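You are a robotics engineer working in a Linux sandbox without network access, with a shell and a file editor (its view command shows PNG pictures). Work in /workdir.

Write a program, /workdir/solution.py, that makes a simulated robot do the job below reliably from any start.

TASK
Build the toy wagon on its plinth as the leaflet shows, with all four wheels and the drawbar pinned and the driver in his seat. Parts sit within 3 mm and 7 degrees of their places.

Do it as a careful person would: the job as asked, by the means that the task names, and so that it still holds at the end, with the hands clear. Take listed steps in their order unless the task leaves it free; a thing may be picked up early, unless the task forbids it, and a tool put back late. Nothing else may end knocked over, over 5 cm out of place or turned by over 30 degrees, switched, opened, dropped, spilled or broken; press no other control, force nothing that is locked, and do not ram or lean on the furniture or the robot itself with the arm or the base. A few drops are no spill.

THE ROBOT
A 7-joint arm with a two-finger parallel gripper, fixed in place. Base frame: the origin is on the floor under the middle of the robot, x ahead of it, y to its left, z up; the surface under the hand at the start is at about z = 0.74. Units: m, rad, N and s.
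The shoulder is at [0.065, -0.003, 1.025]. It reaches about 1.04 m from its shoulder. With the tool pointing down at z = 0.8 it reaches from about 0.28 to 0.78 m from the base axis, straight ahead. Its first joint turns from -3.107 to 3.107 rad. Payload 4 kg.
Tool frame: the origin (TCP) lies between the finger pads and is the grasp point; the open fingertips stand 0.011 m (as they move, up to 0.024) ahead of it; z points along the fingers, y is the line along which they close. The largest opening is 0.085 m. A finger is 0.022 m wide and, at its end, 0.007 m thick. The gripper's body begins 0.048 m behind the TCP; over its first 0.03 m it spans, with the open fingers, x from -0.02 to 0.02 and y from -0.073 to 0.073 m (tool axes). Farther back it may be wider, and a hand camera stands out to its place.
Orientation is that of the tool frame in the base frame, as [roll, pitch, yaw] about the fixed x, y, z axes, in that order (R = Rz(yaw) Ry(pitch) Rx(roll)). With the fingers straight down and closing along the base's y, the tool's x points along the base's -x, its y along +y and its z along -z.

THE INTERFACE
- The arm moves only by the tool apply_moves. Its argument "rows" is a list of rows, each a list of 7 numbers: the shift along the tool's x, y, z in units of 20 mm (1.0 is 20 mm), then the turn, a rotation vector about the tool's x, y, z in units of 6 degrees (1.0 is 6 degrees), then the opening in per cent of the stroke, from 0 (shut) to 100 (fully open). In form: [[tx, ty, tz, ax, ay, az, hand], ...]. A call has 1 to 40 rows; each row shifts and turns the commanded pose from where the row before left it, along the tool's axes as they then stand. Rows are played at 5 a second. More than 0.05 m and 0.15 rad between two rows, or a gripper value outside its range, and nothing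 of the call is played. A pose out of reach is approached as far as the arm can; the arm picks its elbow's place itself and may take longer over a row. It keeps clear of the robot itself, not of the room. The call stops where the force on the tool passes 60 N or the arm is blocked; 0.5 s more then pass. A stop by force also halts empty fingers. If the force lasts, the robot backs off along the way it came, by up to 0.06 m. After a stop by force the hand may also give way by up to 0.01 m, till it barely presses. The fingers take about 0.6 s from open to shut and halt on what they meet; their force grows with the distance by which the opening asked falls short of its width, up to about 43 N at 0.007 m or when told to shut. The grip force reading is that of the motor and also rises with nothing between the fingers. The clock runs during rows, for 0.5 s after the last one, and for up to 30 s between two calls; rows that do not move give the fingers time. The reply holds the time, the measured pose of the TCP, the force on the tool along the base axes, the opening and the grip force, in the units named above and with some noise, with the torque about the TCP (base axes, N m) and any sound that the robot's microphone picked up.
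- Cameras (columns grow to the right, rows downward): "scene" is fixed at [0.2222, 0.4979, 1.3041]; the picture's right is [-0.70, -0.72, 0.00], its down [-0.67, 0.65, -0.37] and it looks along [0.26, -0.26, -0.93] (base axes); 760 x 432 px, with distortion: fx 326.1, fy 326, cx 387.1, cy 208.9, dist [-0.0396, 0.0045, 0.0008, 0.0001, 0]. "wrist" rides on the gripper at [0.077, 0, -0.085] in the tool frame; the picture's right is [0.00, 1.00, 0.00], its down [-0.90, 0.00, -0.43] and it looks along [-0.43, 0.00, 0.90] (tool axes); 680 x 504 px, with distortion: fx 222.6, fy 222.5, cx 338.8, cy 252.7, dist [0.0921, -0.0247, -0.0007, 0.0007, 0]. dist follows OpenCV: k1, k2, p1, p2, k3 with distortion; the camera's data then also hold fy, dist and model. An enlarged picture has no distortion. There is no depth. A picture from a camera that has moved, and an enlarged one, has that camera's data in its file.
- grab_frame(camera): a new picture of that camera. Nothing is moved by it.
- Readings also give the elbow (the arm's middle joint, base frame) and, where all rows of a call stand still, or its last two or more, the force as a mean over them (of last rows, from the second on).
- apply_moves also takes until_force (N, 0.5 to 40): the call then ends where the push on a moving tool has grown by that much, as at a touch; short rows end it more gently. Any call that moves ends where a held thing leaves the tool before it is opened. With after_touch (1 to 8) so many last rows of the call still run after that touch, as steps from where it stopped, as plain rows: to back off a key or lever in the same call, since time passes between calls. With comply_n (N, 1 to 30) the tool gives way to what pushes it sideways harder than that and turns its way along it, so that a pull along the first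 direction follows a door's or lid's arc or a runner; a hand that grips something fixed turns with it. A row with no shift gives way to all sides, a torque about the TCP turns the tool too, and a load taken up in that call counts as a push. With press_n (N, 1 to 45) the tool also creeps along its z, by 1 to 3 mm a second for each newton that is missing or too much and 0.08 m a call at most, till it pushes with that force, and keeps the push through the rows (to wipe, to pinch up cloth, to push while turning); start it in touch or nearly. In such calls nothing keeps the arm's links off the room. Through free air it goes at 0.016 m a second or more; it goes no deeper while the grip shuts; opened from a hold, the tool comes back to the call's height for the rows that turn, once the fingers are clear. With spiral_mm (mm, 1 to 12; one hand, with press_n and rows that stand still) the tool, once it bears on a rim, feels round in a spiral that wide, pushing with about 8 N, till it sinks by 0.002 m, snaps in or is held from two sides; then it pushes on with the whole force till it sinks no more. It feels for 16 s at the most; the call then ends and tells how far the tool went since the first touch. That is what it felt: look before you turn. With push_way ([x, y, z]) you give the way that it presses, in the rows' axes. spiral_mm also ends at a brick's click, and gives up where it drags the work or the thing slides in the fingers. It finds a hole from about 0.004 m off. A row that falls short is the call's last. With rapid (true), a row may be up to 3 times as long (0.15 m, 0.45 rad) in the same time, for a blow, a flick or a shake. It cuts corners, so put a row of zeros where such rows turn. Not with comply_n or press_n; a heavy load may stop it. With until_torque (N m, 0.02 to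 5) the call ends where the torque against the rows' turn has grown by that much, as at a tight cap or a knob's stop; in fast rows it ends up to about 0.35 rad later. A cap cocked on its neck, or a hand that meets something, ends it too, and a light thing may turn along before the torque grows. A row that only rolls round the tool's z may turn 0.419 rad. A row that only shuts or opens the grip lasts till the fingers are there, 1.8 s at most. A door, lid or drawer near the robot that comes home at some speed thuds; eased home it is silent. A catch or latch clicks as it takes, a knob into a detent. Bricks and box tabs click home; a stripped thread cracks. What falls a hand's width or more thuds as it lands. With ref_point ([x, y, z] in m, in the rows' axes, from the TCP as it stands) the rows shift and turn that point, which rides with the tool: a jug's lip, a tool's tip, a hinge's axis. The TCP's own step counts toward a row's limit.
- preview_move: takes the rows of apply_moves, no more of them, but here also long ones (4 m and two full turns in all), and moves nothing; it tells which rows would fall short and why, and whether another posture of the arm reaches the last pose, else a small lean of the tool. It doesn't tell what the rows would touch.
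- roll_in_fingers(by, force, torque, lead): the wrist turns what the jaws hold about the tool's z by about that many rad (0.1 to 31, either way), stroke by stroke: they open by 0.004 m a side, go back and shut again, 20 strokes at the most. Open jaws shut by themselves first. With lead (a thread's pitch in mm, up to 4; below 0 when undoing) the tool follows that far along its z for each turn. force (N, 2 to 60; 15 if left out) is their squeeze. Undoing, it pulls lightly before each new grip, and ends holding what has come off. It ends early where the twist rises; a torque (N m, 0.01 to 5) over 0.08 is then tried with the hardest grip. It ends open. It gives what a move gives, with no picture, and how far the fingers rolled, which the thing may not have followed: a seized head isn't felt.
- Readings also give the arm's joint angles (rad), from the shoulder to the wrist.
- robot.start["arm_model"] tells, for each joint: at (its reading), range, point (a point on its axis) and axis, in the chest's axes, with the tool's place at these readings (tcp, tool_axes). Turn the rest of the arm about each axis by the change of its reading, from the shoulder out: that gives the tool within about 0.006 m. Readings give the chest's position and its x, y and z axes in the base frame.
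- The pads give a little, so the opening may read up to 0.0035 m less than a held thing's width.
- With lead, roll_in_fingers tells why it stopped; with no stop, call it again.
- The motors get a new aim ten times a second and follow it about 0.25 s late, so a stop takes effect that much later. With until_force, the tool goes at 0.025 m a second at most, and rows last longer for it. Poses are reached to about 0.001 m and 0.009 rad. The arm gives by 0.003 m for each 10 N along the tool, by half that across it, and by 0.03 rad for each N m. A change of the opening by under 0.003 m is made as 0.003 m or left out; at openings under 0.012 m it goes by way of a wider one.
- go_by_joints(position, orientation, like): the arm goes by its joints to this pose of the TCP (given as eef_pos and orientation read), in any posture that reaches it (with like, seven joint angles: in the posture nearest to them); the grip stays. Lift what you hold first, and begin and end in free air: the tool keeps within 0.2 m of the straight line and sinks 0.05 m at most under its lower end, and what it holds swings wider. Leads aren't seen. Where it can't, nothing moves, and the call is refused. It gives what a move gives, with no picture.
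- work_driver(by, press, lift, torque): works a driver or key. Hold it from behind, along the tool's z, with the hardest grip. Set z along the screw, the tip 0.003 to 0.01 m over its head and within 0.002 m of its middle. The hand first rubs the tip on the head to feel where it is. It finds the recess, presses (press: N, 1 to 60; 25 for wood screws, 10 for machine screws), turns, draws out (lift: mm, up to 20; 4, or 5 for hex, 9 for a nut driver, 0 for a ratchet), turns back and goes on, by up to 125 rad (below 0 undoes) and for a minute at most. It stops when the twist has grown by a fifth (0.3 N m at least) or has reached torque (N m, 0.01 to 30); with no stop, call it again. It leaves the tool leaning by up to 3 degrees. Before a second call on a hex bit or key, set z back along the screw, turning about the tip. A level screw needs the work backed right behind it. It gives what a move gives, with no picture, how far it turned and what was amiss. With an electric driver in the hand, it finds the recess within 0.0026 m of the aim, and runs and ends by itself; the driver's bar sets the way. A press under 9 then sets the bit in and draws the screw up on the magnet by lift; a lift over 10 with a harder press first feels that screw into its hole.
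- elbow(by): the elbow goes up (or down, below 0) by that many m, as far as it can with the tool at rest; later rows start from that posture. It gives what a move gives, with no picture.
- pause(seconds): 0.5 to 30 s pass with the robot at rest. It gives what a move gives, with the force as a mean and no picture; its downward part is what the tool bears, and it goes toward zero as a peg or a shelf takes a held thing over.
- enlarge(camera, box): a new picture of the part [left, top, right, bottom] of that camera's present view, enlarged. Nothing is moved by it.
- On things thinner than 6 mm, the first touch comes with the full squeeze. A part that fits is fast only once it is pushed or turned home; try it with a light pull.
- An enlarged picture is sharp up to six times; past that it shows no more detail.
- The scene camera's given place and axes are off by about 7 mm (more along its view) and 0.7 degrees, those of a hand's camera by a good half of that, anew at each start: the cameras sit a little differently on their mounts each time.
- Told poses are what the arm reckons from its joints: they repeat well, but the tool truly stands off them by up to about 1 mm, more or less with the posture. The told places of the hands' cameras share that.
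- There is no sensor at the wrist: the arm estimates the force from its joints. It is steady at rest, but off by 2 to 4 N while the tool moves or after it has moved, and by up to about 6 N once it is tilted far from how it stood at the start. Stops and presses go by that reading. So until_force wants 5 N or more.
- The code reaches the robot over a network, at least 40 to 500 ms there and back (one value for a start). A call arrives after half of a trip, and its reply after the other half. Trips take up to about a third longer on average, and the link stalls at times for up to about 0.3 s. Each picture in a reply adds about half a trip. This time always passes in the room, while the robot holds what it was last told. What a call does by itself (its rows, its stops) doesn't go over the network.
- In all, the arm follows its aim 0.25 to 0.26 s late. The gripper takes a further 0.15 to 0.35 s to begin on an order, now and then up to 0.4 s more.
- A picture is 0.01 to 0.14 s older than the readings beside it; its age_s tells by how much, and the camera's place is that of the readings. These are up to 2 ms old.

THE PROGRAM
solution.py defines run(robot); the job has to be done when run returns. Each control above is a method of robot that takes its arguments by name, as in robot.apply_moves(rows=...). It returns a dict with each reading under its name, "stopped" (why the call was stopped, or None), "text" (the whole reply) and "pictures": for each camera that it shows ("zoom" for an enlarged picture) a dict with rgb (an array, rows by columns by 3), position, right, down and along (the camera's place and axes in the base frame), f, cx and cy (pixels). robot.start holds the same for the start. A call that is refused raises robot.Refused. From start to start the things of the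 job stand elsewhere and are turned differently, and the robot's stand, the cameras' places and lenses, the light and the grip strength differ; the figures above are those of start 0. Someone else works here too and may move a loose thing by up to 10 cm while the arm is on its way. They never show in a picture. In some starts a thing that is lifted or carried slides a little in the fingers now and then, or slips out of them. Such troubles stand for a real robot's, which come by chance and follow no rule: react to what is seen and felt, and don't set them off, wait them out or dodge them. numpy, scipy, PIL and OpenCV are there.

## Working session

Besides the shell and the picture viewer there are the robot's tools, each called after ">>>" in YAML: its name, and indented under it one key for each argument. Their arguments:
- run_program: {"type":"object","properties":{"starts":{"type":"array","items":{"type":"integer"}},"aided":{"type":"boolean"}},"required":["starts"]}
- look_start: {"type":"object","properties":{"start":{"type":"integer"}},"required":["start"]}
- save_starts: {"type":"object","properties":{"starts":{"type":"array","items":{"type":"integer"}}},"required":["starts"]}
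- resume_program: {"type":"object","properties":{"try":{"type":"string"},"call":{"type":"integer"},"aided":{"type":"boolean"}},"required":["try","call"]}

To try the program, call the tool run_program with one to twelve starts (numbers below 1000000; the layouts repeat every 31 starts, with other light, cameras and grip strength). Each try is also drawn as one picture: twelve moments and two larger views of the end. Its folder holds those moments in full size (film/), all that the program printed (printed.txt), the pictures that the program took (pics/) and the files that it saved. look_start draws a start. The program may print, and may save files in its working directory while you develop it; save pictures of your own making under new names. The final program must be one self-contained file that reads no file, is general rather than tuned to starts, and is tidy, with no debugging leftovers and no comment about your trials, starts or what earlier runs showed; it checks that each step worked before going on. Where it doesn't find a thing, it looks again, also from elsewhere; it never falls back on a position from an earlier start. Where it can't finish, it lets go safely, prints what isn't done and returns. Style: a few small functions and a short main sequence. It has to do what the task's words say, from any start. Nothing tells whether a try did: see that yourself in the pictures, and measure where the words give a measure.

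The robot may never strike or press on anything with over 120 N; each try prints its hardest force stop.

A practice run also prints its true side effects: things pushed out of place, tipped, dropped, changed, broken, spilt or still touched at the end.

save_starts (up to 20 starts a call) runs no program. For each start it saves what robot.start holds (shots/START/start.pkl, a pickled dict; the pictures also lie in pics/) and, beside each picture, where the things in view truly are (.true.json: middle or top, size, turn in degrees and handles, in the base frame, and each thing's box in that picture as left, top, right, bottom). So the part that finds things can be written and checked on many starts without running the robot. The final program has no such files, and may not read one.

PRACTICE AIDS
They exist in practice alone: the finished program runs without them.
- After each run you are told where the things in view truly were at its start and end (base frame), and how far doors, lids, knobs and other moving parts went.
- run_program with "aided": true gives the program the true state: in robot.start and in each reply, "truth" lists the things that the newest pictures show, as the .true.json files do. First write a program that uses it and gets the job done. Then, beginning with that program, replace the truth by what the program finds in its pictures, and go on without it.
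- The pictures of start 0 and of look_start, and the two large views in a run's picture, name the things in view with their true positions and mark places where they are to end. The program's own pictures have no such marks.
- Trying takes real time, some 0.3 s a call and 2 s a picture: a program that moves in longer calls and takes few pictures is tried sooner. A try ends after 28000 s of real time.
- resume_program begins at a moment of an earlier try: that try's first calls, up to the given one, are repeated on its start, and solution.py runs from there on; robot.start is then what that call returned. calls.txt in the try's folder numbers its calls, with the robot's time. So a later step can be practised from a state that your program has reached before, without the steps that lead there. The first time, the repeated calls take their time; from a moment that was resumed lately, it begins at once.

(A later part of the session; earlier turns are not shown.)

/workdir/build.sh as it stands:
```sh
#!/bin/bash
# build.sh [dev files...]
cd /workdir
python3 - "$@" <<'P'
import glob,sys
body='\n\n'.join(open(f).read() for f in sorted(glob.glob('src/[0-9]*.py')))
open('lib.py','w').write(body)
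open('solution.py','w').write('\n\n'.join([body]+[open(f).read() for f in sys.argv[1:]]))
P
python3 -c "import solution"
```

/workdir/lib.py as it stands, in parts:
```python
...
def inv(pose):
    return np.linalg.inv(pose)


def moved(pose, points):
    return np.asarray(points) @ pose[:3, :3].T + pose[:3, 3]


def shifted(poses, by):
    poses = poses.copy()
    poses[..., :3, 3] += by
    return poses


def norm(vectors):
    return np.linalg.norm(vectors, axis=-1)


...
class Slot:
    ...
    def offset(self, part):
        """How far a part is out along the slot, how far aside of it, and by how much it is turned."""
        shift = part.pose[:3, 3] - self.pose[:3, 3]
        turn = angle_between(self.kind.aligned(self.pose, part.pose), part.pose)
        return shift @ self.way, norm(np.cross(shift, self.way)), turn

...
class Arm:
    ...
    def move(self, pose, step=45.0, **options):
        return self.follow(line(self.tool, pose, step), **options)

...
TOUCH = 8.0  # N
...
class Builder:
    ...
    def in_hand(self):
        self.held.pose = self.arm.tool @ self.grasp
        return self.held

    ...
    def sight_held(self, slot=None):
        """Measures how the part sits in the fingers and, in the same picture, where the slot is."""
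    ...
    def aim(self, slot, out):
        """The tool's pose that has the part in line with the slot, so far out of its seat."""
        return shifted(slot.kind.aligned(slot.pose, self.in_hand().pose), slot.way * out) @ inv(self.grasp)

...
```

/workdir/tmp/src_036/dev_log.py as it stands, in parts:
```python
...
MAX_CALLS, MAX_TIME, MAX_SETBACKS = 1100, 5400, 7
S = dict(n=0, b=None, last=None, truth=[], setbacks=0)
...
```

```bash
cd /workdir && cat > src/dev_x.py <<'E'
RESUME=('036_start26',718)
MAX_CALLS=700; MAX_TIME=1700
def EXPERIMENT(B):
    slot=B.bench.places[14]; arm=B.arm; rng=np.random.default_rng(3); o=inv(arm.origin)
    def state():
        T=[(t['name'].split()[-1],moved(o,1000*np.array(t['centre'])),t) for t in S['truth']]
        st=sorted([(round(c[1]/28),round(c[0]/45),*c.round(1),t['yaw']) for n,c,t in T if n=='stake'])
        r=[c for n,c,t in T if n=='rail' and c[2]>0]
        return np.array(st)[:,2:],(r[0]-B.in_hand().middle if r else np.zeros(3))
    last,ref=state(); print('start',last.tolist(),ref)
    for k in range(150):
        step=(1.5,0.5,4)[k%3] if k>5 else 1.5
        ok=arm.move(B.aim(slot,-0.8),step,until_force=TOUCH); short=slot.offset(B.in_hand())[0]; f=arm.force[2]
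        now,r=state(); d=now-last if now.shape==last.shape else now
        arm.move(shifted(B.aim(slot,14),np.r_[rng.normal(size=2)*0.5,0]),3,until_force=25)
        last,r2=state(); 
        print(f'  k{k} s{step} short {short:.1f} f {f:.1f} free',np.abs(d[:2,:3]).max(axis=1).round(1),d[:2,3],'rail',(r-ref).round(1),'z',last[:,2])
        if norm(r2-ref)>1.5: B.sight_held(slot); arm.move(B.aim(slot,14)); _,ref=state()
        if np.abs(last[-2:,2]-22).max()>3: break
E
./build.sh src/dev_log.py src/dev_x.py
```

```text
(no output)
```

>>> resume_program:
  try: "036_start26"
  call: 718
  aided: true

```text
start 26: the program ran to its end; ended at 1841 s after 121 calls; force stops 0; side effects: wagon rail2 is still touched; picture: runs/037_start26/film.png
truly, at the start (base frame, m): wooden linchpin middle [0.284, 0.37, 0.759], turned -160.0 degrees; wooden linchpin middle [0.363, 0.147, 0.759], turned -13.0 degrees; wooden linchpin middle [0.219, 0.307, 0.759], turned 23.0 degrees; wooden linchpin middle [0.757, 0.089, 0.759], turned 72.0 degrees; wooden linchpin middle [0.424, -0.006, 0.759], turned 38.0 degrees; wagon wheel middle [0.353, 0.34, 0.783], turned 41.0 degrees; wagon wheel middle [0.421, 0.399, 0.783], turned 41.0 degrees; wagon wheel middle [0.607, 0.045, 0.783], turned 41.0 degrees; wagon wheel middle [0.676, 0.104, 0.783], turned 41.0 degrees; turned stake middle [0.263, 0.461, 0.789], turned -49.0 degrees; turned stake middle [0.298, 0.491, 0.789], turned -49.0 degrees; turned stake middle [0.293, 0.427, 0.789], turned -49.0 degrees; turned stake middle [0.327, 0.457, 0.789], turned -49.0 degrees; side rail middle [0.718, -0.008, 0.757], turned 55.0 degrees; side rail middle [0.528, 0.097, 0.757], turned 95.0 degrees; drawbar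 middle [0.474, 0.319, 0.757], turned -56.0 degrees
truly, at the end (base frame, m): wooden linchpin middle [0.452, 0.168, 0.812], turned 30.0 degrees; wooden linchpin middle [0.616, 0.208, 0.79], turned 32.0 degrees; wooden linchpin middle [0.421, 0.244, 0.79], turned -103.0 degrees; wooden linchpin middle [0.515, 0.325, 0.79], turned 55.0 degrees; wagon wheel middle [0.433, 0.231, 0.787], turned -139.0 degrees; wagon wheel middle [0.526, 0.312, 0.787], turned -139.0 degrees; wagon wheel middle [0.511, 0.14, 0.787], turned 40.0 degrees; wagon wheel middle [0.605, 0.221, 0.787], turned 41.0 degrees; turned stake middle [0.494, 0.242, 0.837], turned -59.0 degrees; turned stake middle [0.499, 0.207, 0.823], turned -84.0 degrees; turned stake middle [0.599, 0.258, 0.837], turned -83.0 degrees; turned stake middle [0.562, 0.3, 0.845], turned -106.0 degrees; side rail middle [0.718, -0.008, 0.757], turned 55.0 degrees; side rail middle [0.528, 0.271, 0.879], turned -50.0 degrees; drawbar middle [0.423, 0.142, 0.792], turned -49.0 degrees; wagon seat middle [0.657, -0.123, 0.773], turned 82.0 degrees
719:start [[-8.3, -28.2, 22.0, -78.0], [81.1, -29.1, 22.0, -80.0], [-8.6, 27.8, 22.0, -49.0], [82.2, 27.0, 22.0, -94.0]] [-0.28 -0.83  0.68] | 121 calls 531s cpu 2s
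```

```bash
cd /workdir && grep -v stopped runs/037_start26/log.txt | sed -E 's/ +/ /g; s/\[ /[/g; s/ z \[22\. 22\. 22\. 22\.\]//; s/free \[0\. 0\.\] \[0\. 0\.\]//' | cut -c1-130
```

```text
 719 start [[-8.3, -28.2, 22.0, -78.0], [81.1, -29.1, 22.0, -80.0], [-8.6, 27.8, 22.0, -49.0], [82.2, 27.0, 22.0, -94.0]] [-0.28 -
 721 k0 s1.5 short 0.7 f 5.4 free [89.4 108.3] [-5. -4.] rail [-0.3 0.7 -0.5] z [22. 8. 22. 22.]
 723 k1 s1.5 short 0.7 f 5.5  rail [-0.6 0.4 -0.4] z [22. 8. 22. 22.]
 725 k2 s1.5 short 0.9 f 4.2  rail [-0.1 0.3 -0.6] z [22. 8. 22. 22.]
 727 k3 s1.5 short 0.9 f 5.2  rail [-0.5 0.3 -0.6] z [22. 8. 22. 22.]
 729 k4 s1.5 short 0.9 f 4.5  rail [-0.4 -0.2 -0.6] z [22. 8. 22. 22.]
 731 k5 s1.5 short 0.4 f 3.9  rail [-0.3 0.3 -0.2] z [22. 8. 22. 22.]
 733 k6 s1.5 short 0.8 f 3.9  rail [-0.7 0.2 -0.5] z [22. 8. 22. 22.]
 735 k7 s0.5 short 0.5 f 5.8  rail [0.4 0.3 -0.2] z [22. 8. 22. 22.]
 737 k8 s4 short 0.5 f 6.6  rail [-0. -0.1 -0.2] z [22. 8. 22. 22.]
 739 k9 s1.5 short 0.6 f 5.1  rail [-0.3 0.1 -0.3] z [22. 8. 22. 22.]
 741 k10 s0.5 short 0.4 f 5.7  rail [-0.3 0.6 -0.1] z [22. 8. 22. 22.]
 743 k11 s4 short 0.5 f 4.2  rail [-0.9 0.4 -0.2] z [22. 8. 22. 22.]
 745 k12 s1.5 short 0.3 f 3.8  rail [0.3 0.6 -0.1] z [22. 8. 22. 22.]
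 747 k13 s0.5 short 0.3 f 3.3  rail [0.1 0.4 -1. ] z [22. 8. 22. 22.]
 749 k14 s4 short 0.2 f 3.8  rail [-0.4 0. 0.1] z [22. 8. 22. 22.]
 751 k15 s1.5 short 0.4 f 3.3  rail [-0.2 0.2 -0.1] z [22. 8. 22. 22.]
 753 k16 s0.5 short 0.4 f 4.7  rail [-0.6 0.7 -0.1] z [22. 8. 22. 22.]
 755 k17 s4 short 0.2 f 3.1  rail [-0.6 0.7 0.1] z [22. 8. 22. 22.]
 757 k18 s1.5 short 0.3 f 4.0  rail [-0.5 0.5 -0. ] z [22. 8. 22. 22.]
 759 k19 s0.5 short 0.4 f 3.4  rail [-0.2 0.2 -0.1] z [22. 8. 22. 22.]
 761 k20 s4 short 0.3 f 5.3  rail [0.1 0.6 -1. ] z [22. 8. 22. 22.]
 763 k21 s1.5 short 0.1 f 3.5  rail [-0.7 0.1 -0.8] z [22. 8. 22. 22.]
 765 k22 s0.5 short 0.4 f 4.0  rail [-0.1 0.4 -1.1] z [22. 8. 22. 22.]
 767 k23 s4 short -0.0 f 4.0  rail [-0.2 0.7 0.3] z [22. 8. 22. 22.]
 769 k24 s1.5 short 0.5 f 2.7  rail [-0.1 0.8 -0.2] z [22. 8. 22. 22.]
 771 k25 s0.5 short 0.3 f 5.8  rail [-0.3 0.5 -1. ] z [22. 8. 22. 22.]
 773 k26 s4 short 0.2 f 5.5  rail [-0.1 0.6 -0.9] z [22. 8. 22. 22.]
 775 k27 s1.5 short 0.4 f 4.2  rail [0.1 0.3 -0.1] z [22. 8. 22. 22.]
 777 k28 s0.5 short 0.2 f 4.3  rail [-0.5 0. -0.9] z [22. 8. 22. 22.]
 779 k29 s4 short 0.3 f 5.4  rail [-0.5 -0.1 -1. ] z [22. 8. 22. 22.]
 781 k30 s1.5 short 0.3 f 5.0  rail [-0.3 0.2 -0. ] z [22. 8. 22. 22.]
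 783 k31 s0.5 short 0.3 f 3.3  rail [-0.4 0.7 -0. ] z [22. 8. 22. 22.]
 785 k32 s4 short 0.3 f 3.5  rail [-0.7 0. -1. ] z [22. 8. 22. 22.]
 787 k33 s1.5 short 0.4 f 5.1  rail [-0.2 0.7 -1.1] z [22. 8. 22. 22.]
 789 k34 s0.5 short 0.2 f 4.6  rail [-0.7 0.5 -0.9] z [22. 8. 22. 22.]
 791 k35 s4 short 0.4 f 6.3  rail [-0.1 0.9 -1.1] z [22. 8. 22. 22.]
 793 k36 s1.5 short 0.4 f 4.4  rail [-0. 0.4 -0.1] z [22. 8. 22. 22.]
 795 k37 s0.5 short 0.4 f 3.8  rail [-0.6 0.2 -1.1] z [22. 8. 22. 22.]
 797 k38 s4 short 0.3 f 5.6  rail [-0.5 0.3 -1. ] z [22. 8. 22. 22.]
 799 k39 s1.5 short 0.3 f 4.1  rail [-0.2 0.5 -1. ] z [22. 8. 22. 22.]
 801 k40 s0.5 short 0.4 f 4.6  rail [-0.5 0.5 -1.1] z [22. 8. 22. 22.]
 803 k41 s4 short 0.3 f 5.8  rail [-0.2 0.5 -1. ] z [22. 8. 22. 22.]
 805 k42 s1.5 short 0.1 f 3.6  rail [-0.8 0.6 0.2] z [22. 8. 22. 22.]
 807 k43 s0.5 short 0.3 f 4.0  rail [0.2 0.4 -1. ] z [22. 8. 22. 22.]
 809 k44 s4 short 0.3 f 4.6  rail [-0.3 -0.2 -1. ] z [22. 8. 22. 22.]
 811 k45 s1.5 short 0.4 f 3.8  rail [-0.2 1.1 -0.1] z [22. 8. 22. 22.]
 813 k46 s0.5 short 0.3 f 5.3  rail [-0.2 0.2 -0. ] z [22. 8. 22. 22.]
 815 k47 s4 short 0.5 f 4.8  rail [-0.5 0.6 -1.2] z [22. 8. 22. 22.]
 817 k48 s1.5 short 0.4 f 2.3  rail [-0.6 0.4 -0.1] z [22. 8. 22. 22.]
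 819 k49 s0.5 short 1.5 f 7.3  rail [-0.6 0.4 0.7] z [22. 8. 22. 22.]
 821 k50 s4 short 1.9 f 6.1  rail [-0.7 0.3 0.4] z [22. 8. 22. 22.]
 823 k51 s1.5 short 2.3 f 5.9  rail [-0.1 0.4 -0. ] z [22. 8. 22. 22.]
 825 k52 s0.5 short 2.2 f 6.3  rail [0.2 -0. 0.1] z [22. 8. 22. 22.]
 827 k53 s4 short 2.1 f 5.8  rail [0. 0.4 0.1] z [22. 8. 22. 22.]
 829 k54 s1.5 short 2.0 f 7.0  rail [-0.6 1.1 0.3] z [22. 8. 22. 22.]
 831 k55 s0.5 short 1.7 f 3.5  rail [-0.2 -0.2 0.5] z [22. 8. 22. 22.]
 833 k56 s4 short 1.7 f 6.0  rail [-0.4 -0.1 0.5] z [22. 8. 22. 22.]
 835 k57 s1.5 short 2.3 f 6.9  rail [0.1 0.6 -0. ] z [22. 8. 22. 22.]
 837 k58 s0.5 short 1.8 f 6.2  rail [-0.7 0.5 0.4] z [22. 8. 22. 22.]
 839 k59 s4 short 6.9 f 0.5 free [0. 0.7] [0. 0.] rail [-0.4 0.2 0.4] z [22. 8. 22. 30.]
```

```bash
cd /workdir && ls && wc -l src/*.py && cat build.sh && cat src/10_geometry.py
```

```text
build.sh
data
lib.py
pics
runs
shots
solution.py
src
start0
tmp
   102 src/10_geometry.py
   174 src/20_shapes.py
   199 src/25_kit.py
   220 src/30_vision.py
   156 src/40_arm.py
    53 src/45_wagon.py
   308 src/50_bench.py
   249 src/60_plan.py
   465 src/70_work.py
     2 src/dev_drop.py
     6 src/dev_late.py
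    79 src/dev_log.py
    15 src/dev_push.py
    19 src/dev_survey.py
    19 src/dev_x.py
  2066 total
#!/bin/bash
# build.sh [dev files...]
cd /workdir
python3 - "$@" <<'P'
import glob,sys
body='\n\n'.join(open(f).read() for f in sorted(glob.glob('src/[0-9]*.py')))
open('lib.py','w').write(body)
open('solution.py','w').write('\n\n'.join([body]+[open(f).read() for f in sys.argv[1:]]))
P
python3 -c "import solution"
"""Builds the toy wagon on its plinth, in the order of the leaflet.

Every part is found by fitting its shape to pictures of the hand camera. A planner picks a grip that suits both
where the part lies and where it goes, by way of a holder or a free spot on the mat if it has to. Each part is
measured again in the fingers, put in under a force guard and looked at afterwards.

Lengths are in mm, angles in rad unless named otherwise, and poses are 4 x 4 matrices in the base frame.
"""
from contextlib import suppress
from functools import lru_cache
from itertools import chain, islice, product

import cv2
import numpy as np
from scipy.linalg import block_diag
from scipy.spatial import cKDTree
from scipy.spatial.transform import Rotation

X, Y, Z = np.eye(3)
DEG = np.pi / 180
DEBUG = True


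class Setback(Exception):
    """A step did not work; it may when it is tried afresh."""


# ---------------------------------------------------------------- geometry

def frame(at=(0, 0, 0), turn=(0, 0, 0)):
    pose = np.eye(4)
    pose[:3, :3] = cv2.Rodrigues(np.array(turn, float))[0]
    pose[:3, 3] = at
    return pose


def axes_frame(y, z, at=(0, 0, 0)):
    pose = frame(at)
    pose[:3, :3] = np.column_stack([np.cross(y, z), y, z])
    return pose


def inv(pose):
    return np.linalg.inv(pose)


def moved(pose, points):
    return np.asarray(points) @ pose[:3, :3].T + pose[:3, 3]


def shifted(poses, by):
    poses = poses.copy()
    poses[..., :3, 3] += by
    return poses


def norm(vectors):
    return np.linalg.norm(vectors, axis=-1)


def unit(vectors):
    return vectors / np.maximum(norm(vectors), 1e-9)[..., None]


def dot(a, b):
    return np.sum(a * b, axis=-1)


def turn_of(pose):
    return Rotation.from_matrix(pose[:3, :3]).as_rotvec()


def angle_between(one, other):
    return np.arccos(np.clip((np.sum(one[:3, :3] * other[:3, :3]) - 1) / 2, -1, 1))


def turn_between(a, b):
    """The shortest turn that takes direction a to direction b."""
    axis = np.cross(a, b)
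    return unit(axis if norm(axis) > 1e-8 else np.cross(a, (0.1, 0.9, 0.3))) * np.arctan2(norm(axis), a @ b)


def heading(vector):
    return np.arctan2(vector[..., 1], vector[..., 0])


def line(start, end, step=45.0, turn=0.14, count=1):
    """Poses in even steps from start (left out) to end."""
    shift, spin = end[:3, 3] - start[:3, 3], turn_of(inv(start) @ end)
    count = int(np.ceil(max(norm(shift) / step, norm(spin) / turn, count)))
    return [shifted(start @ frame(turn=spin * k / count), shift * k / count) for k in range(1, count + 1)]


def ring(count):
    angles = (np.arange(count) + 0.5) * 2 * np.pi / count
    return np.column_stack([np.cos(angles), np.sin(angles), np.zeros(count)])


def middles(length, step):
    """Where the pieces of a length, cut into steps, have their middles, from -1 to 1."""
    count = max(1, int(np.ceil(length / step)))
    return (np.arange(count) + 0.5) * 2 / count - 1
```

```bash
cd /workdir && cat src/70_work.py
```

```text
# ---------------------------------------------------------------- handling

TOUCH = 8.0  # N
HOVER = 7.0  # how far before a slot a part is looked at
NUDGES = ((0, 0), (-1.6, 0), (1.6, 0), (0, 1.5), (0, -1.5), (-3.2, 0), (3.2, 0))


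class Builder:
    """Finds, takes and puts in parts."""

    def __init__(self, arm):
        self.arm, self.bench = arm, Bench()
        self.held, self.grasp, self.width = None, None, None
        self.misses = []  # where grips and shoves have been tried since a part was last got hold of

    def in_hand(self):
        self.held.pose = self.arm.tool @ self.grasp
        return self.held

    def balls(self):
        """What moves with the tool."""
        if self.held is None:
            return np.vstack([hand_balls(round(self.arm.opening)), finger_shape(round(self.arm.asked)).balls])
        own = self.held.shape.balls
        return np.vstack([hand_balls(self.width), np.c_[moved(self.grasp, own[:, :3]), own[:, 3]]])

    def cross_to(self, end):
        """Goes to a pose by the lowest way that clears everything, known or not."""
        arm, things, balls = self.arm, self.bench.others() + self.bench.floors, self.balls()
        for level in BOARD + np.array([58, 78, 100, 120, 140, 165, 200, 240]):
            first, last = (shifted(pose, Z * max(level - lowest(balls, pose), 0)) for pose in (arm.tool, end))
            path = [first, *arm.swing(first, last)]
            dense = [pose for leg in zip(path, path[1:]) for pose in line(*leg, step=12, turn=0.05)]
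            if clearance(balls, dense, things).min() >= 11:
                break
        arm.follow(line(arm.tool, first) + path + [last] + line(last, end, 30) + [end])
        self.check_grip()

    def travel(self, end, careful=0.0):
        """Goes up, across and down to a pose, in a plain posture; the last part of the way down is felt."""
        arm, above = self.arm, shifted(end, careful * Z)
        for attempt in range(3):
            arm.raise_elbow()
            if self.held is None and (arm.is_wound() or attempt == 2):
                self.cross_to(arm.rest())
                arm.unwind()
            self.cross_to(above)
            if arm.is_at(above):
                break
            if DEBUG: print('Astray', (arm.joints / DEG).round(), above[:3, 3].round(), arm.tool[:3, 3].round(), (arm.posture(above)[0] / DEG).round())
        else:
            raise Setback("the arm does not get where it should")
        if careful and not arm.move(end, 5, until_force=1.5 * TOUCH):
            arm.move(above)
            raise Setback("something is in the way")

    def check_grip(self):
        if self.held is not None and self.arm.opening < 2.5:
            name, self.held = self.held.kind.name, None
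            raise Setback(f"the {name} has slipped out of the fingers")

    def survey(self, wide=False):
        """Looks over the whole jig, or the bench around it, then closely at what is in doubt."""
        arm, bench, views = self.arm, self.bench, []
        arm.asked = STROKE
        for y in np.array([315, 105, -105, -315]) * np.copysign(1 + wide / 8, arm.tool[1, 3]):
            self.travel(upright(0, (-150 + 30 * wide, y, 215 + 30 * wide)) @ frame(turn=Y * (15 + 8 * wide) * DEG))
            corners = product((-265, 215 + 180 * wide), (y - 200, y + 200), [BOARD])
            views.append(arm.look(np.array(list(corners))))
        for slot in bench.holders:
            bench.examine(slot, views)
        bench.track(views)
        for part in bench.parts:
            part.is_close = False
        self.clear_up(bench.discover(views))

    def clear_up(self, doubts):
        looked = [(0, 0, 999)]
        for doubt in doubts:
            if any(kind.colour == doubt.kind.colour for kind in self.bench.missing()) and len(looked) < 6:
                if norm(doubt.middle - looked).min() > 35:
                    looked.append(doubt.middle)
                    self.inspect(doubt)

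    def search(self, kind):
        """Looks for a lost part around the jig, then where the wagon and the holders may hide it."""
        self.survey(wide=True)
        for x, y in ((-90, 0), (0, 60), (0, -60), (100, 40), (100, -40), (40, 320), (-100, 305), (-100, -285)):
            if kind in self.bench.missing():
                self.inspect(Part(PIN, PIN.lying(X, 0, np.array([x, y, BOARD]))))

    def check_wagon(self):
        """Looks from both sides at all that has been put in, and more closely at what does not seem to sit."""
        arm, bench, views = self.arm, self.bench, []
        slots = [slot for slot in bench.places if bench.part_in(slot) or slot is bench.open_places()[0]]
        arm.asked = STROKE
        for side in np.array([1, -1]) * np.copysign(1, arm.tool[1, 0]):
            self.travel(frame((-30, side * 50, 100), np.radians((-20 * side, -10, 0))) @ upright(side * np.pi / 2))
            views.append(arm.look(np.array(list(product((-185, 110), (-50 * side, 110 * side), (BOARD, 50))))))
        for slot in slots:
            expected = bench.part_in(slot)
            bench.examine(slot, views)
            if expected and not bench.is_filled(slot):
                bench.examine(slot, self.stereo(expected, bench.part_in(slot)))
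        bench.track(views)
        self.clear_up(bench.discover(views))

    def stereo(self, thing, double=None):
        """Two close views of a thing, from where least of it is hidden; none if it is out of reach."""
        arm, others, options = self.arm, self.bench.others(thing, double), []
        outward = unit(np.cross(thing.middle - arm.shoulder, Z))
        near = [other for other in others if other.distance([thing.middle]) < 90]
        points = thing.corners[thing.corners[:, 2] >= thing.middle[2]]
        arm.asked = STROKE
        for spin, lean, distance in product(range(0, 360, 30), (0, 18, 36), (105, 150)):
            aimed = frame(thing.middle, outward * lean * DEG) @ upright(spin * DEG)
            pair = np.array([aimed @ frame((-30, side, -distance)) for side in (-60, 60)])
            cost = arm.strain(pair).sum() + abs(arm.roll(aimed) - arm.joints[6]) + distance / 40
            for eye in (pair @ arm.mount)[:, :3, 3]:
                cost += 25 * np.mean(np.any([other.hides(points, eye, -0.5) for other in near], axis=0))
            options.append((cost + 12 - clearance(self.balls(), pair, others).min(), pair))
        (cost, pair), views = min(options, key=lambda option: option[0]), []
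        for pose in sorted(pair if np.isfinite(cost) else [], key=lambda pose: norm((pose - arm.tool)[:3, 3])):
            self.travel(pose)
            views.append(arm.look(np.vstack([thing.corners, thing.middle + ring(8) * 62]), 12))
        return views

    def inspect(self, part):
        """Looks closely at where a loose part is thought to be, and notes what truly lies there."""
        bench, views = self.bench, self.stereo(part)
        bench.parts = [other for other in bench.parts if other is not part]
        bench.track(views)
        known = list(bench.parts)
        bench.discover(views)
        for new in bench.parts:
            new.is_close |= new not in known and norm(new.middle - part.middle) < 25

    def verify(self, slot):
        """Looks at a slot from here and, if no part shows seated in it, from two better places."""
        expected = self.bench.part_in(slot) or Part(slot.kind, slot.pose)
        self.bench.examine(slot, [self.arm.look(np.vstack([expected.corners, expected.middle + ring(8) * 45]))])
        if not self.bench.is_filled(slot):
            self.bench.examine(slot, self.stereo(expected, self.bench.part_in(slot)))

    def sight_source(self, station, tool):
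        """From just before the grip, sees that the part is still there. Gives the tool's pose, set right."""
        bench, part, before = self.bench, station.part, station.part.pose
        views = [self.arm.look(np.vstack([part.corners, tool[:3, 3] + ring(8) * 50]))]
        bench.track(views)
        if station.slot:
            bench.examine(station.slot, views)
            part = bench.part_in(station.slot)
        count = len(bench.parts)
        bench.discover(views)
        if part not in bench.parts or len(bench.parts) > count:
            raise Setback(f"things have moved at the {station.kind.name}")
        return part, part.kind.aligned(part.pose, before) @ inv(before) @ tool

    def take(self, station, grip):
        arm, width, tool = self.arm, station.kind.widths[grip], station.tool(grip)
        arm.asked = max(width + PLAY, 45)
        self.travel(tool @ frame(Z * -BACK))
        part, tool = self.sight_source(station, tool)
        opening = max(width + np.linspace(PLAY, LEAST_PLAY, 3),
                      key=lambda opening: clearance(hand_balls(opening), tool, self.bench.others(part), 3)[0])
        arm.set_fingers(opening)
        path = line(arm.tool, tool @ frame(Z * -40), 5) + line(tool @ frame(Z * -40), tool @ frame(Z * -8), 5)
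        if not (arm.follow(path, until_force=TOUCH) and arm.move(tool, 1.5, until_force=TOUCH)):
            if DEBUG: print('   touched', (inv(tool) @ arm.tool)[:3, 3].round(1), arm.force)
            if norm((arm.tool - tool)[:3, 3]) > 3:
                arm.move(arm.tool @ frame(Z * -40))
                raise Setback(f"the fingers meet something on their way to the {part.kind.name}")
            arm.move(shifted(arm.tool, Z))
        arm.set_fingers(0)
        if DEBUG: print('   shut', round(arm.opening, 1), 'of', width, (inv(tool) @ arm.tool)[:3, 3].round(1), arm.force.round(1))
        if not -4.5 < arm.opening - width < 2:
            arm.set_fingers(opening)
            arm.move(arm.tool @ frame(Z * -40))
            raise Setback(f"the fingers have missed the {part.kind.name}")
        self.bench.parts.remove(part)
        self.held, self.width = part, width
        self.grasp = frame(moved(inv(arm.tool), tool[:3, 3]) * (1, 0, 1)) @ inv(tool) @ part.pose

    def lift(self, out):
        arm, free = self.arm, shifted(self.arm.tool, out)
        if not arm.follow(line(arm.tool, free, 5) + line(free, shifted(free, 10 * Z), 5), until_force=25):
            self.check_grip()
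            raise Setback(f"the {self.held.kind.name} does not come free")

    def sight_held(self, slot=None):
        """Measures how the part sits in the fingers and, in the same picture, where the slot is."""
        arm, bench, part = self.arm, self.bench, self.in_hand()
        views = [arm.look(np.vstack([part.corners, (slot.pose[:3, 3] if slot else part.middle) + ring(8) * 42]))]
        pads, others, fits = arm.tool @ frame(Z * (fingertip(self.width) - 6)), bench.others(), []
        least = 0.9 * edge_count(part, views, others)
        for turn, along, aside in product((0, 12, -12, 26, -26), (0, 6, -6), (0, 6, -6)):
            guess = Thing(part.shape, pads @ frame((aside, 0, along), Y * turn * DEG) @ inv(pads) @ part.pose)
            fits.append(fit(guess, views, (1.5, 0.5, 1.5, 1.5, 6, 1.5), others, 4, pads, least))
            if fits[-1][1] > (0.65 if len(fits) == 1 else 0.8):
                break
        pose, score = max(fits, key=lambda entry: entry[1])
        unslid = fit(part, views, (0.15, 0.5, 0.15, 1.5, 0.6, 1.5), others, 2, pads)
        if DEBUG: d = inv(pads) @ pose @ inv(part.pose) @ pads; print('   (loose', d[:3, 3].round(1), (turn_of(d) / DEG).round(1), round(score, 2), round(unslid[1], 2))
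        if unslid[1] > 0.87 * score:
            pose, score = unslid
        if DEBUG: d = inv(pads) @ pose @ inv(part.pose) @ pads; print('   in hand', d[:3, 3].round(1), (turn_of(d) / DEG).round(1), round(score, 2), len(fits))
        if score < SURE:
            raise Setback(f"the {part.kind.name} does not show well in the fingers")
        self.grasp = inv(arm.tool) @ pose
        if slot and not bench.refit(slot.host, views, self.in_hand()):
            bench.refit(slot.host, [arm.look(slot.host.corners)], self.in_hand())

    def aim(self, slot, out):
        """The tool's pose that has the part in line with the slot, so far out of its seat."""
        return shifted(slot.kind.aligned(slot.pose, self.in_hand().pose), slot.way * out) @ inv(self.grasp)

    def line_up(self, slot):
        """Brings the part before the slot's mouth, looking again after every large correction."""
        for _ in range(4):
            self.sight_held(slot)
            seated, hover = self.aim(slot, slot.drop), self.aim(slot, slot.depth + HOVER)
            if clearance(hand_balls(self.width), seated, self.bench.others() + self.bench.floors[1:])[0] < -2:
                raise Setback(f"the {slot.kind.name} has slid too far in the fingers")
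            if norm((hover - self.arm.tool)[:3, 3]) < 3 and angle_between(hover, self.arm.tool) < 3 * DEG:
                break
            self.arm.move(hover, 5, until_force=1.5 * TOUCH)

    def approach(self, slot, nudge):
        """Closes in on the mouth. The part is taken to be off by the nudge: away from the camera, and aside."""
        sight = self.in_hand().pose[:3, 3] - (self.arm.tool @ self.arm.mount)[:3, 3]
        aside = unit(np.cross(slot.way, sight))
        self.grasp = shifted(self.grasp, nudge @ np.array([np.cross(aside, slot.way), aside]) @ self.arm.tool[:3, :3])
        for gap in (4.5, 2):
            self.arm.move(self.aim(slot, slot.depth + gap), 1.5, until_force=TOUCH)

    def push_in(self, slot, force):
        """Pushes along the slot until the part sits or is held up. Gives how far it is still short."""
        self.arm.move(self.aim(slot, slot.drop or (0 if slot.kind is DRAWBAR else -0.8)), 1.5, until_force=force)
        self.check_grip()
        if DEBUG: print('   pushed', np.round(np.array(slot.offset(self.in_hand())) / (1, 1, DEG), 1), 'of', slot.depth, self.arm.force.round(1))
        return slot.offset(self.in_hand())[0] - slot.drop

    def twist(self, slot, feed, count=4):
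        """Turns the part to and fro about the slot's axis, so many times, while it goes in by the feed."""
        out = slot.offset(self.in_hand())[0]
        turns = np.tile([1, 2, 1, 0, -1, -2, -1, 0], count) * (0.14 if slot.is_tight else 0.07 if slot.kind.is_round else 0.025)
        way = line(self.arm.tool, self.aim(slot, out - feed), count=len(turns))
        self.arm.follow([pose @ self.grasp @ frame(turn=Z * turn) @ inv(self.grasp) for pose, turn in zip(way, turns)])
        self.check_grip()

    def giving(self, slot):
        """Notes how far a pin has slid up in the fingers. Gives how far the slot has sunk with a tipping chassis."""
        chassis, pin = self.bench.chassis, self.in_hand()
        views = [self.arm.look(np.vstack([chassis.corners, pin.corners]))]
        pose, score = fit(chassis, views, (1, 1.5, 1.5, 4, 2, 0.5), [*self.bench.parts, pin], 6)
        if score < SURE:
            raise Setback("the chassis does not show well")
        slid, score = fit(pin, views, (0.3, 0.3, 4, 1, 1, 1), self.bench.others(), 3)
        if DEBUG: print('   slid', (slid - pin.pose)[:3, 3].round(1), round(score, 2))
        if score > SURE:
            self.grasp = self.grasp @ frame(Z * (slid - pin.pose)[2, 3])
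        return (slot.pose - pose @ slot.local)[2, 3]

    def work_in(self, slot):
        """Twists a tight pin in, no faster than it slides: a straight push would tip the chassis.
        Gives how far it is still short."""
        if slot.offset(self.in_hand())[0] > slot.depth:
            self.arm.move(self.aim(slot, slot.depth - 2.5), 0.5, until_force=TOUCH)
        shorts = []
        while True:
            sunk = self.giving(slot)
            shorts.append(slot.offset(self.in_hand())[0] + sunk)
            if DEBUG: print('   twisted', np.round(np.array(slot.offset(self.in_hand())) / (1, 1, DEG), 1), 'sunk', round(sunk, 1), self.arm.force.round(1), truth_of('linch', self.held.middle))
            if slot.offset(self.in_hand())[1] > 3 and shorts[-1] > slot.depth / 2:
                return slot.depth
            gains = -np.diff([shorts[0] + 1.5, *shorts])
            is_home = shorts[-1] < -1 or (shorts[-1] < 1.2 and gains[-1] < 0.6 and len(shorts) > 1)
            is_on_rim = shorts[-1] > slot.depth - 1.2 and (sunk > 0.8 or len(shorts) > 1)
            is_stuck = gains[-3:].sum() < 0.8 and len(shorts) > 3
            if is_home or is_on_rim or is_stuck or self.arm.force[2] > 3 * TOUCH:
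                return shorts[-1]
            self.twist(slot, np.clip(gains[-1] + 1.0 - 1.2 * sunk, -1, min(5, shorts[-1] + 1.2)))

    def seat(self, slot):
        """Takes a part that is in line with its slot home. Gives how far it is still short."""
        if slot.is_tight:
            return self.work_in(slot)
        short = self.push_in(slot, TOUCH)
        if 1.5 < short < slot.depth + 1.5 and slot.way[2] and slot in self.bench.places:
            self.twist(slot, 3, count=2)
            return self.push_in(slot, TOUCH)
        return self.push_in(slot, 1.5 * TOUCH) if 1.5 < short < slot.depth - slot.drop - 4 else short

    def put_in(self, slot, tool):
        self.travel(shifted(tool, slot.way * (slot.depth + HOVER - slot.drop)), careful=20)
        for nudge in NUDGES:
            self.line_up(slot)
            grasp = self.grasp
            self.approach(slot, nudge)
            if self.seat(slot) < (slot.depth - 5 if slot.is_tight else min(slot.depth - slot.drop - 5.5, 5)):
                return
            if slot.is_tight:
                self.twist(slot, -5)
            self.grasp = grasp
            self.arm.move(self.aim(slot, slot.depth + HOVER), 5, until_force=25)
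        raise Setback(f"the {slot.kind.name} does not go in")

    def lay_down(self, tool):
        self.travel(shifted(tool, 12 * Z), careful=15)
        self.arm.move(shifted(tool, -0.5 * Z), 1.2, until_force=0.8 * TOUCH)

    def let_go(self):
        arm, part = self.arm, self.in_hand()
        self.held, part.is_close = None, False
        self.bench.parts.append(part)
        arm.set_fingers(self.width + PLAY)
        arm.move(arm.tool @ frame(Z * -20), 5, until_force=20)
        arm.asked = max(self.width + PLAY, 45)
        arm.move(arm.tool @ frame(Z * (20 - BACK)), 12)

    def transfer(self, start, grip, end):
        """Takes a part from one station to another. A grip that fails is less likely to be chosen again."""
        self.misses.append(start.part.middle)
        try:
            self.take(start, grip)
            self.misses.clear()
            if end.slot and end.slot is start.slot:
                self.seat(end.slot)
            elif end.slot:
                self.lift(start.out)
                self.put_in(end.slot, end.tool(grip))
            else:
                self.lift(start.out)
                self.lay_down(end.tool(grip))
        except Setback:
            start.kind.costs[grip] += 1.5
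            raise
        self.let_go()
        if end.slot:
            self.verify(end.slot)

    def set_down(self):
        """Lowers what the hand holds onto a free spot, however it hangs, and lets go."""
        arm, tool = self.arm, plan_release(self.arm, self.bench, self.in_hand(), hand_balls(self.width + PLAY))
        with suppress(Setback):
            self.travel(shifted(tool, 35 * Z))
        if self.held is not None:
            arm.move(shifted(arm.tool, Z * ((tool - arm.tool)[2, 3] - 3)), 2, until_force=0.8 * TOUCH)
            self.let_go()

    def tries_at(self, part):
        return sum(norm(part.middle - place) < 4 for place in self.misses)

    def shove(self, part):
        """Pushes or rolls a loose part toward where it can be gripped. Tells whether there was a way to."""
        arm, bench = self.arm, self.bench
        plans = list(islice(shoves(arm, bench, part), 1 + 3 * self.tries_at(part))) if bench.is_loose(part) else []
        if plans:
            start, stroke, press = plans[-1]
            if DEBUG: print('Shove', part.kind.name, part.middle.round(), stroke.round(), start[:3, 2].round(2))
            self.misses.append(part.middle)
            arm.asked = 0
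            self.travel(shifted(start, 4 * Z), careful=35)
            arm.move(shifted(start, -press * Z), 1.5, until_force=1.5 * TOUCH)
            arm.move(shifted(arm.tool, stroke), 2.5, until_force=1.5 * TOUCH)
            arm.move(shifted(arm.tool, 12 * Z), 2.5)
            part.pose, part.is_close = shifted(part.pose, (arm.tool - start)[:3, 3] * (1, 1, 0)), False
            self.inspect(part)
        return bool(plans)

    def uncover(self, part):
        """Takes the last thing off the deck that stands near a part. Tells whether there was one to take."""
        placed = [self.bench.part_in(slot) for slot in self.bench.places if slot.kind in (STAKE, RAIL, SEAT, DRIVER)]
        near = [other for other in placed if other not in (None, part)
                and other.distance(part.corners * (1, 1, 0) + other.middle * Z).min() < 45]
        plan = near and plan_aside(self.arm, self.bench, near[-1])
        if plan:
            self.transfer(*plan)
        return bool(plan)

    def choose(self, slot):
        """The parts that have to move next for the slot to be filled, and a plan for one of them, or None."""
        arm, bench = self.arm, self.bench
        spares = [part for part in bench.parts if part.kind is slot.kind and bench.slot_of(part) not in bench.places]
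        in_the_way = [part for part in filter(bench.is_loose, bench.others())
                      if blocks(part, slot) or is_hemmed_in(arm, bench, part, slot)]
        in_the_way += [part for part in bench.parts if (part.kind, slot.kind) == (RAIL, STAKE) and blocks(part, slot)]
        spares = list(filter(slot.holds, bench.parts)) or [part for part in in_the_way if part in spares] or spares
        in_the_way = [part for part in in_the_way if part not in spares]
        plan = plan_for(arm, bench, spares, slot) if spares and not in_the_way else None
        if plan and plan[2].slot:
            start, grip, end = plan
            hand = hand_balls(start.kind.widths[grip] + PLAY), [end.tool(grip), shifted(end.tool(grip), end.out)]
            in_the_way = [part for part in filter(bench.is_loose, bench.others(start.part))
                          if clearance(*hand, [part], 3).min() < 3]
        return (in_the_way[:1], plan_aside(arm, bench, in_the_way[0])) if in_the_way else (spares, plan)

    def fill(self, slot):
        """Does what filling a place takes: searching, looking closely, clearing the way and moving parts."""
        bench = self.bench
        for _ in range(20):
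            if bench.is_filled(slot):
                return
            if DEBUG: print('STEP', bench.places.index(slot), slot.kind.name)
            parts, plan = self.choose(slot)
            vague = [part for part in ([plan[0].part] if plan else parts) if bench.is_loose(part) and not part.is_close]
            if not parts:
                self.search(slot.kind)
                if not self.choose(slot)[0]:
                    raise Setback(f"no spare {slot.kind.name} is to be seen")
            elif vague:
                self.inspect(vague[0])
            elif plan:
                start, grip, _ = plan
                tries = self.tries_at(start.part)
                is_risky = tries % 3 == 2 or (tries == 0 and start.costs[:, grip].min() > 25)
                if not (is_risky and self.shove(start.part)):
                    self.transfer(*plan)
            elif not any(map(self.shove, parts)) and not any(map(self.uncover, parts)):
                raise Setback(f"no way is found to take the {parts[0].kind.name}")
        raise Setback(f"no headway is made with the {slot.kind.name}")

    def withdraw(self):
        """Leaves the hand empty and well clear of everything."""
        if self.held is not None:
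            self.set_down()
        self.travel(upright(0, (-150, 0, 215)) @ frame(turn=Y * 15 * DEG))


def build(builder):
    """Fills the places in their order. After a setback it empties the hand and looks over everything again."""
    bench, fewest, setbacks = builder.bench, len(builder.bench.places), 0
    while setbacks < 8:
        try:
            if builder.held is not None:
                builder.set_down()
            builder.survey()
            if setbacks:
                builder.check_wagon()
            for slot in bench.open_places():
                if slot.kind is RAIL:
                    builder.check_wagon()
                if slot in bench.open_places()[1:]:
                    raise Setback(f"the {bench.open_places()[0].kind.name} has left its place")
                builder.fill(slot)
            builder.check_wagon()
            if not bench.open_places():
                return
            raise Setback("not every part sits in its place")
        except Setback as setback:
            print("Setback:", setback)
            setbacks = 1 if len(bench.open_places()) < fewest else setbacks + 1
            fewest = min(fewest, len(bench.open_places()))


def run(robot):
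    builder = Builder(Arm(robot))
    try:
        measure_wagon(builder.arm)
        build(builder)
        builder.withdraw()
    except Setback as setback:
        print("Stopped:", setback)
    left = [slot.kind.name for slot in builder.bench.open_places()]
    print("Not done: " + ", ".join(left) if left else "The wagon is built.")
```

```bash
cd /workdir && cat src/40_arm.py
```

```text
# ---------------------------------------------------------------- the arm

def camera_pose(picture):
    along = unit(np.array(picture["along"], float))
    return axes_frame(unit(np.cross(along, picture["right"])), along, 1000 * np.array(picture["position"]))


def upright(spin, at=(0, 0, 0)):
    """The tool pointing down, with the camera's side toward that heading."""
    return frame(at, Z * spin) @ frame(turn=X * np.pi)


class Arm:
    """Moves and pictures. Every move starts from the last reading, so errors do not add up."""

    def __init__(self, robot):
        self.robot, self.asked, self.origin = robot, STROKE, np.eye(4)
        self.note(robot.start)
        self.lens = robot.start["pictures"]["wrist"]
        self.mount, self.mount_error = inv(self.tool) @ camera_pose(self.lens), np.eye(4)
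        self.white = np.ones(3)
        model = robot.start["arm_model"]
        shoulder, elbow, wrist, tcp = 1000 * np.array([*model["point"][1::2], model["tcp"]])
        self.links = norm(elbow - shoulder), norm(wrist - elbow), norm(tcp - wrist)
        self.shoulder = 1000 * np.array(robot.start["chest position"]) + shoulder @ np.array(robot.start["chest axes"])

    def rebase(self, pose):
        """From here on, poses are counted from this one."""
        self.origin = self.origin @ pose
        self.tool, self.shoulder = inv(pose) @ self.tool, moved(inv(pose), self.shoulder)

    def note(self, reply):
        turn = Rotation.from_euler("xyz", reply["orientation"]).as_rotvec()
        self.tool = inv(self.origin) @ frame(1000 * np.array(reply["eef_pos"]), turn)
        self.opening, self.joints = 1000 * reply["opening"], np.array(reply["joint angles"])
        self.force = np.array(reply["wrist_force"]) @ self.origin[:3, :3]
        return not reply["stopped"]

    def follow(self, poses, **options):
        """Goes through the poses, a row each. Tells whether nothing stopped it."""
        poses = [self.within_reach(pose) for pose in poses]
        while poses:
            poses = [pose for leg in zip([self.tool, *poses], poses) for pose in line(*leg, 49, 0.149)]
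            piece, poses = poses[:40], poses[40:]
            steps = [inv(a) @ b for a, b in zip([self.tool, *piece], piece)]
            rows = [np.r_[step[:3, 3] / 20, turn_of(step) / (6 * DEG), 100 * self.asked / STROKE] for step in steps]
            is_free = self.note(self.robot.apply_moves(rows=np.round(rows, 5).tolist(), **options))
            if not is_free or norm((piece[-1] - self.tool)[:3, 3]) > 30:
                return False
        return True

    def move(self, pose, step=45.0, **options):
        return self.follow(line(self.tool, pose, step), **options)

    def set_fingers(self, opening):
        self.asked = min(opening, STROKE)
        self.follow([self.tool])

    def posture(self, tools):
        """Joint angles that reach the poses with the elbow straight up, and how far the wrist is from the shoulder."""
        upper, fore, hand = self.links
        y, z = tools[..., :3, 1], tools[..., :3, 2]
        wrist = tools[..., :3, 3] - hand * z - self.shoulder
        span, ahead, side = norm(wrist), unit(wrist), unit(np.cross(Z, wrist))
        rise, drop = (np.arccos(np.clip((a * a + span ** 2 - b * b) / (2 * a * span), -1, 1))
                      for a, b in ((upper, fore), (fore, upper)))
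        forearm = ahead * np.cos(drop)[..., None] - np.cross(ahead, side) * np.sin(drop)[..., None]
        hinge = unit(np.cross(forearm, z))
        hinge = hinge * np.where(dot(hinge, side) < 0, -1, 1)[..., None]
        about = [np.arctan2(dot(np.cross(a, b), axis), dot(a, b))
                 for a, b, axis in ((side, hinge, -forearm), (forearm, z, hinge), (-hinge, y, -z))]
        lower = [heading(wrist), np.arccos(ahead[..., 2]) - rise, 0 * span, rise + drop]
        return np.stack(lower + about, axis=-1), span

    def within_reach(self, pose):
        """The pose, leaned outward by as much as the arm is too short for it."""
        at, z, hand = pose[:3, 3], pose[:3, 2], self.links[2]
        wrist = at - hand * z - self.shoulder
        lack, axis = max(norm(wrist) + 5 - sum(self.links[:2]), 0), np.cross(z, unit(wrist))
        return frame(at, axis * lack / hand / max(axis @ axis, 0.3)) @ shifted(pose, -at)

    def strain(self, tools):
        """How awkward the poses are for the arm; endless where they are out of reach or lean too far."""
        joints, span = self.posture(tools)
        twist, bend, roll = np.abs(joints[..., 4]) / DEG, joints[..., 5] / DEG, np.abs(joints[..., 6]) / DEG
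        spare = sum(self.links[:2]) - span
        lean = np.arccos(np.clip(-tools[..., 2, 2], -1, 1)) / DEG
        excesses = ((45 - spare) / 18, (10 - spare) / 4, (330 - span) / 35, (twist - 55) / 20, (25 - bend) / 10,
                    (roll - 135) / 22)
        cost = sum(np.maximum(excess, 0) ** 2 for excess in excesses) + (lean / 30) ** 2
        return np.where((spare > -30) & (span > 258) & (bend < 113) & (lean < 61), cost, np.inf)

    def roll(self, tools, near=None):
        """How far the poses are rolled from where the last joint is at its middle, counted the short way to near."""
        joints = self.posture(tools)[0]
        x, z = tools[..., :3, 0], tools[..., :3, 2]
        roll = heading(x - z * x[..., 2:] / (z[..., 2:] - 1.000001)) - joints[..., 0]
        near = joints[..., 6] if near is None else near
        return near + (roll - near + np.pi) % (2 * np.pi) - np.pi

    def swing(self, start, end):
        """Poses from start to end, rolling the way round that the last joint allows."""
        twist, bend, roll = self.posture(end)[0][4:]
        if bend * self.joints[5] < 0 and abs(self.joints[4]) > np.pi / 4:
            roll += np.pi * (np.sign(self.joints[4]) - np.sign(roll))
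        ends = [np.r_[pose[:3, 3], turn_between(-Z, pose[:3, 2]), self.roll(pose, near) + self.posture(pose)[0][0]]
                for pose, near in ((start, self.joints[4] + self.joints[6]), (end, twist + roll))]
        change = ends[1] - ends[0]
        count = int(max(norm(change[:3]) / 40, (norm(change[3:6]) + abs(change[6])) / 0.14)) + 1
        return [frame(v[:3], v[3:6]) @ upright(v[6]) for v in np.linspace(*ends, count + 1)[1:]]

    def is_at(self, pose):
        return norm((pose - self.tool)[:3, 3]) < 8 and angle_between(self.within_reach(pose), self.tool) < 2 * DEG

    def raise_elbow(self):
        if abs(self.joints[2]) > 25 * DEG:
            with suppress(self.robot.Refused):
                self.note(self.robot.elbow(by=0.3))

    def is_wound(self):
        """Whether the shoulder or the wrist has turned over."""
        return np.abs(self.joints[[2, 4]]).max() > 100 * DEG

    def rest(self):
        """A high pose at which shoulder and wrist are almost straight."""
        bearing = heading(self.tool[:3, 3] - self.shoulder)
        return frame(self.shoulder, Z * bearing) @ upright(0, (540, 0, 20)) @ frame(turn=Y * 40 * DEG)

    def unwind(self):
        """Takes an empty hand from high up to the rest pose by the joints, into a plain posture."""
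        joints, pose = self.posture(self.rest())[0], self.origin @ self.rest()
        joints[0] += heading(self.origin[:3, 0])
        orientation = Rotation.from_matrix(pose[:3, :3]).as_euler("xyz")
        with suppress(self.robot.Refused):
            self.note(self.robot.go_by_joints(position=(pose[:3, 3] / 1000).tolist(), orientation=orientation.tolist(),
                                              like=joints.tolist()))

    def look(self, points=None, margin=6):
        """A picture from the hand, enlarged as far as it still takes in the points."""
        size = np.array(self.lens["rgb"].shape[1::-1])
        middle = half = size / 2
        if points is not None:
            local = moved(inv(self.tool @ self.mount @ self.mount_error), points)
            slopes = np.clip(local[:, :2] / np.maximum(local[:, 2:], 1), -1.5, 1.5)
            bulge = np.polyval([*self.lens.get("dist", (0, 0))[1::-1], 1], np.minimum(dot(slopes, slopes), 2))
            pixels = np.clip(self.lens["f"] * slopes * bulge[:, None] + (self.lens["cx"], self.lens["cy"]), 0, size)
            half = size / 2 * np.clip(((np.ptp(pixels, axis=0) + 2 * margin) / size).max(), 1 / 6, 1)
            middle = np.clip((pixels.min(axis=0) + pixels.max(axis=0)) / 2, half, size - half)
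        box = [int(round(edge)) for edge in (*(middle - half), *(middle + half))]
        return self.view_of(self.robot.enlarge(camera="wrist", box=box)["pictures"]["zoom"])

    def view_of(self, picture):
        camera = inv(self.origin) @ camera_pose(picture)
        self.tool = camera @ inv(self.mount)
        fingers = Thing(finger_shape(round(self.opening)), self.tool)
        return View(picture, camera @ self.mount_error, fingers, self.white)
```

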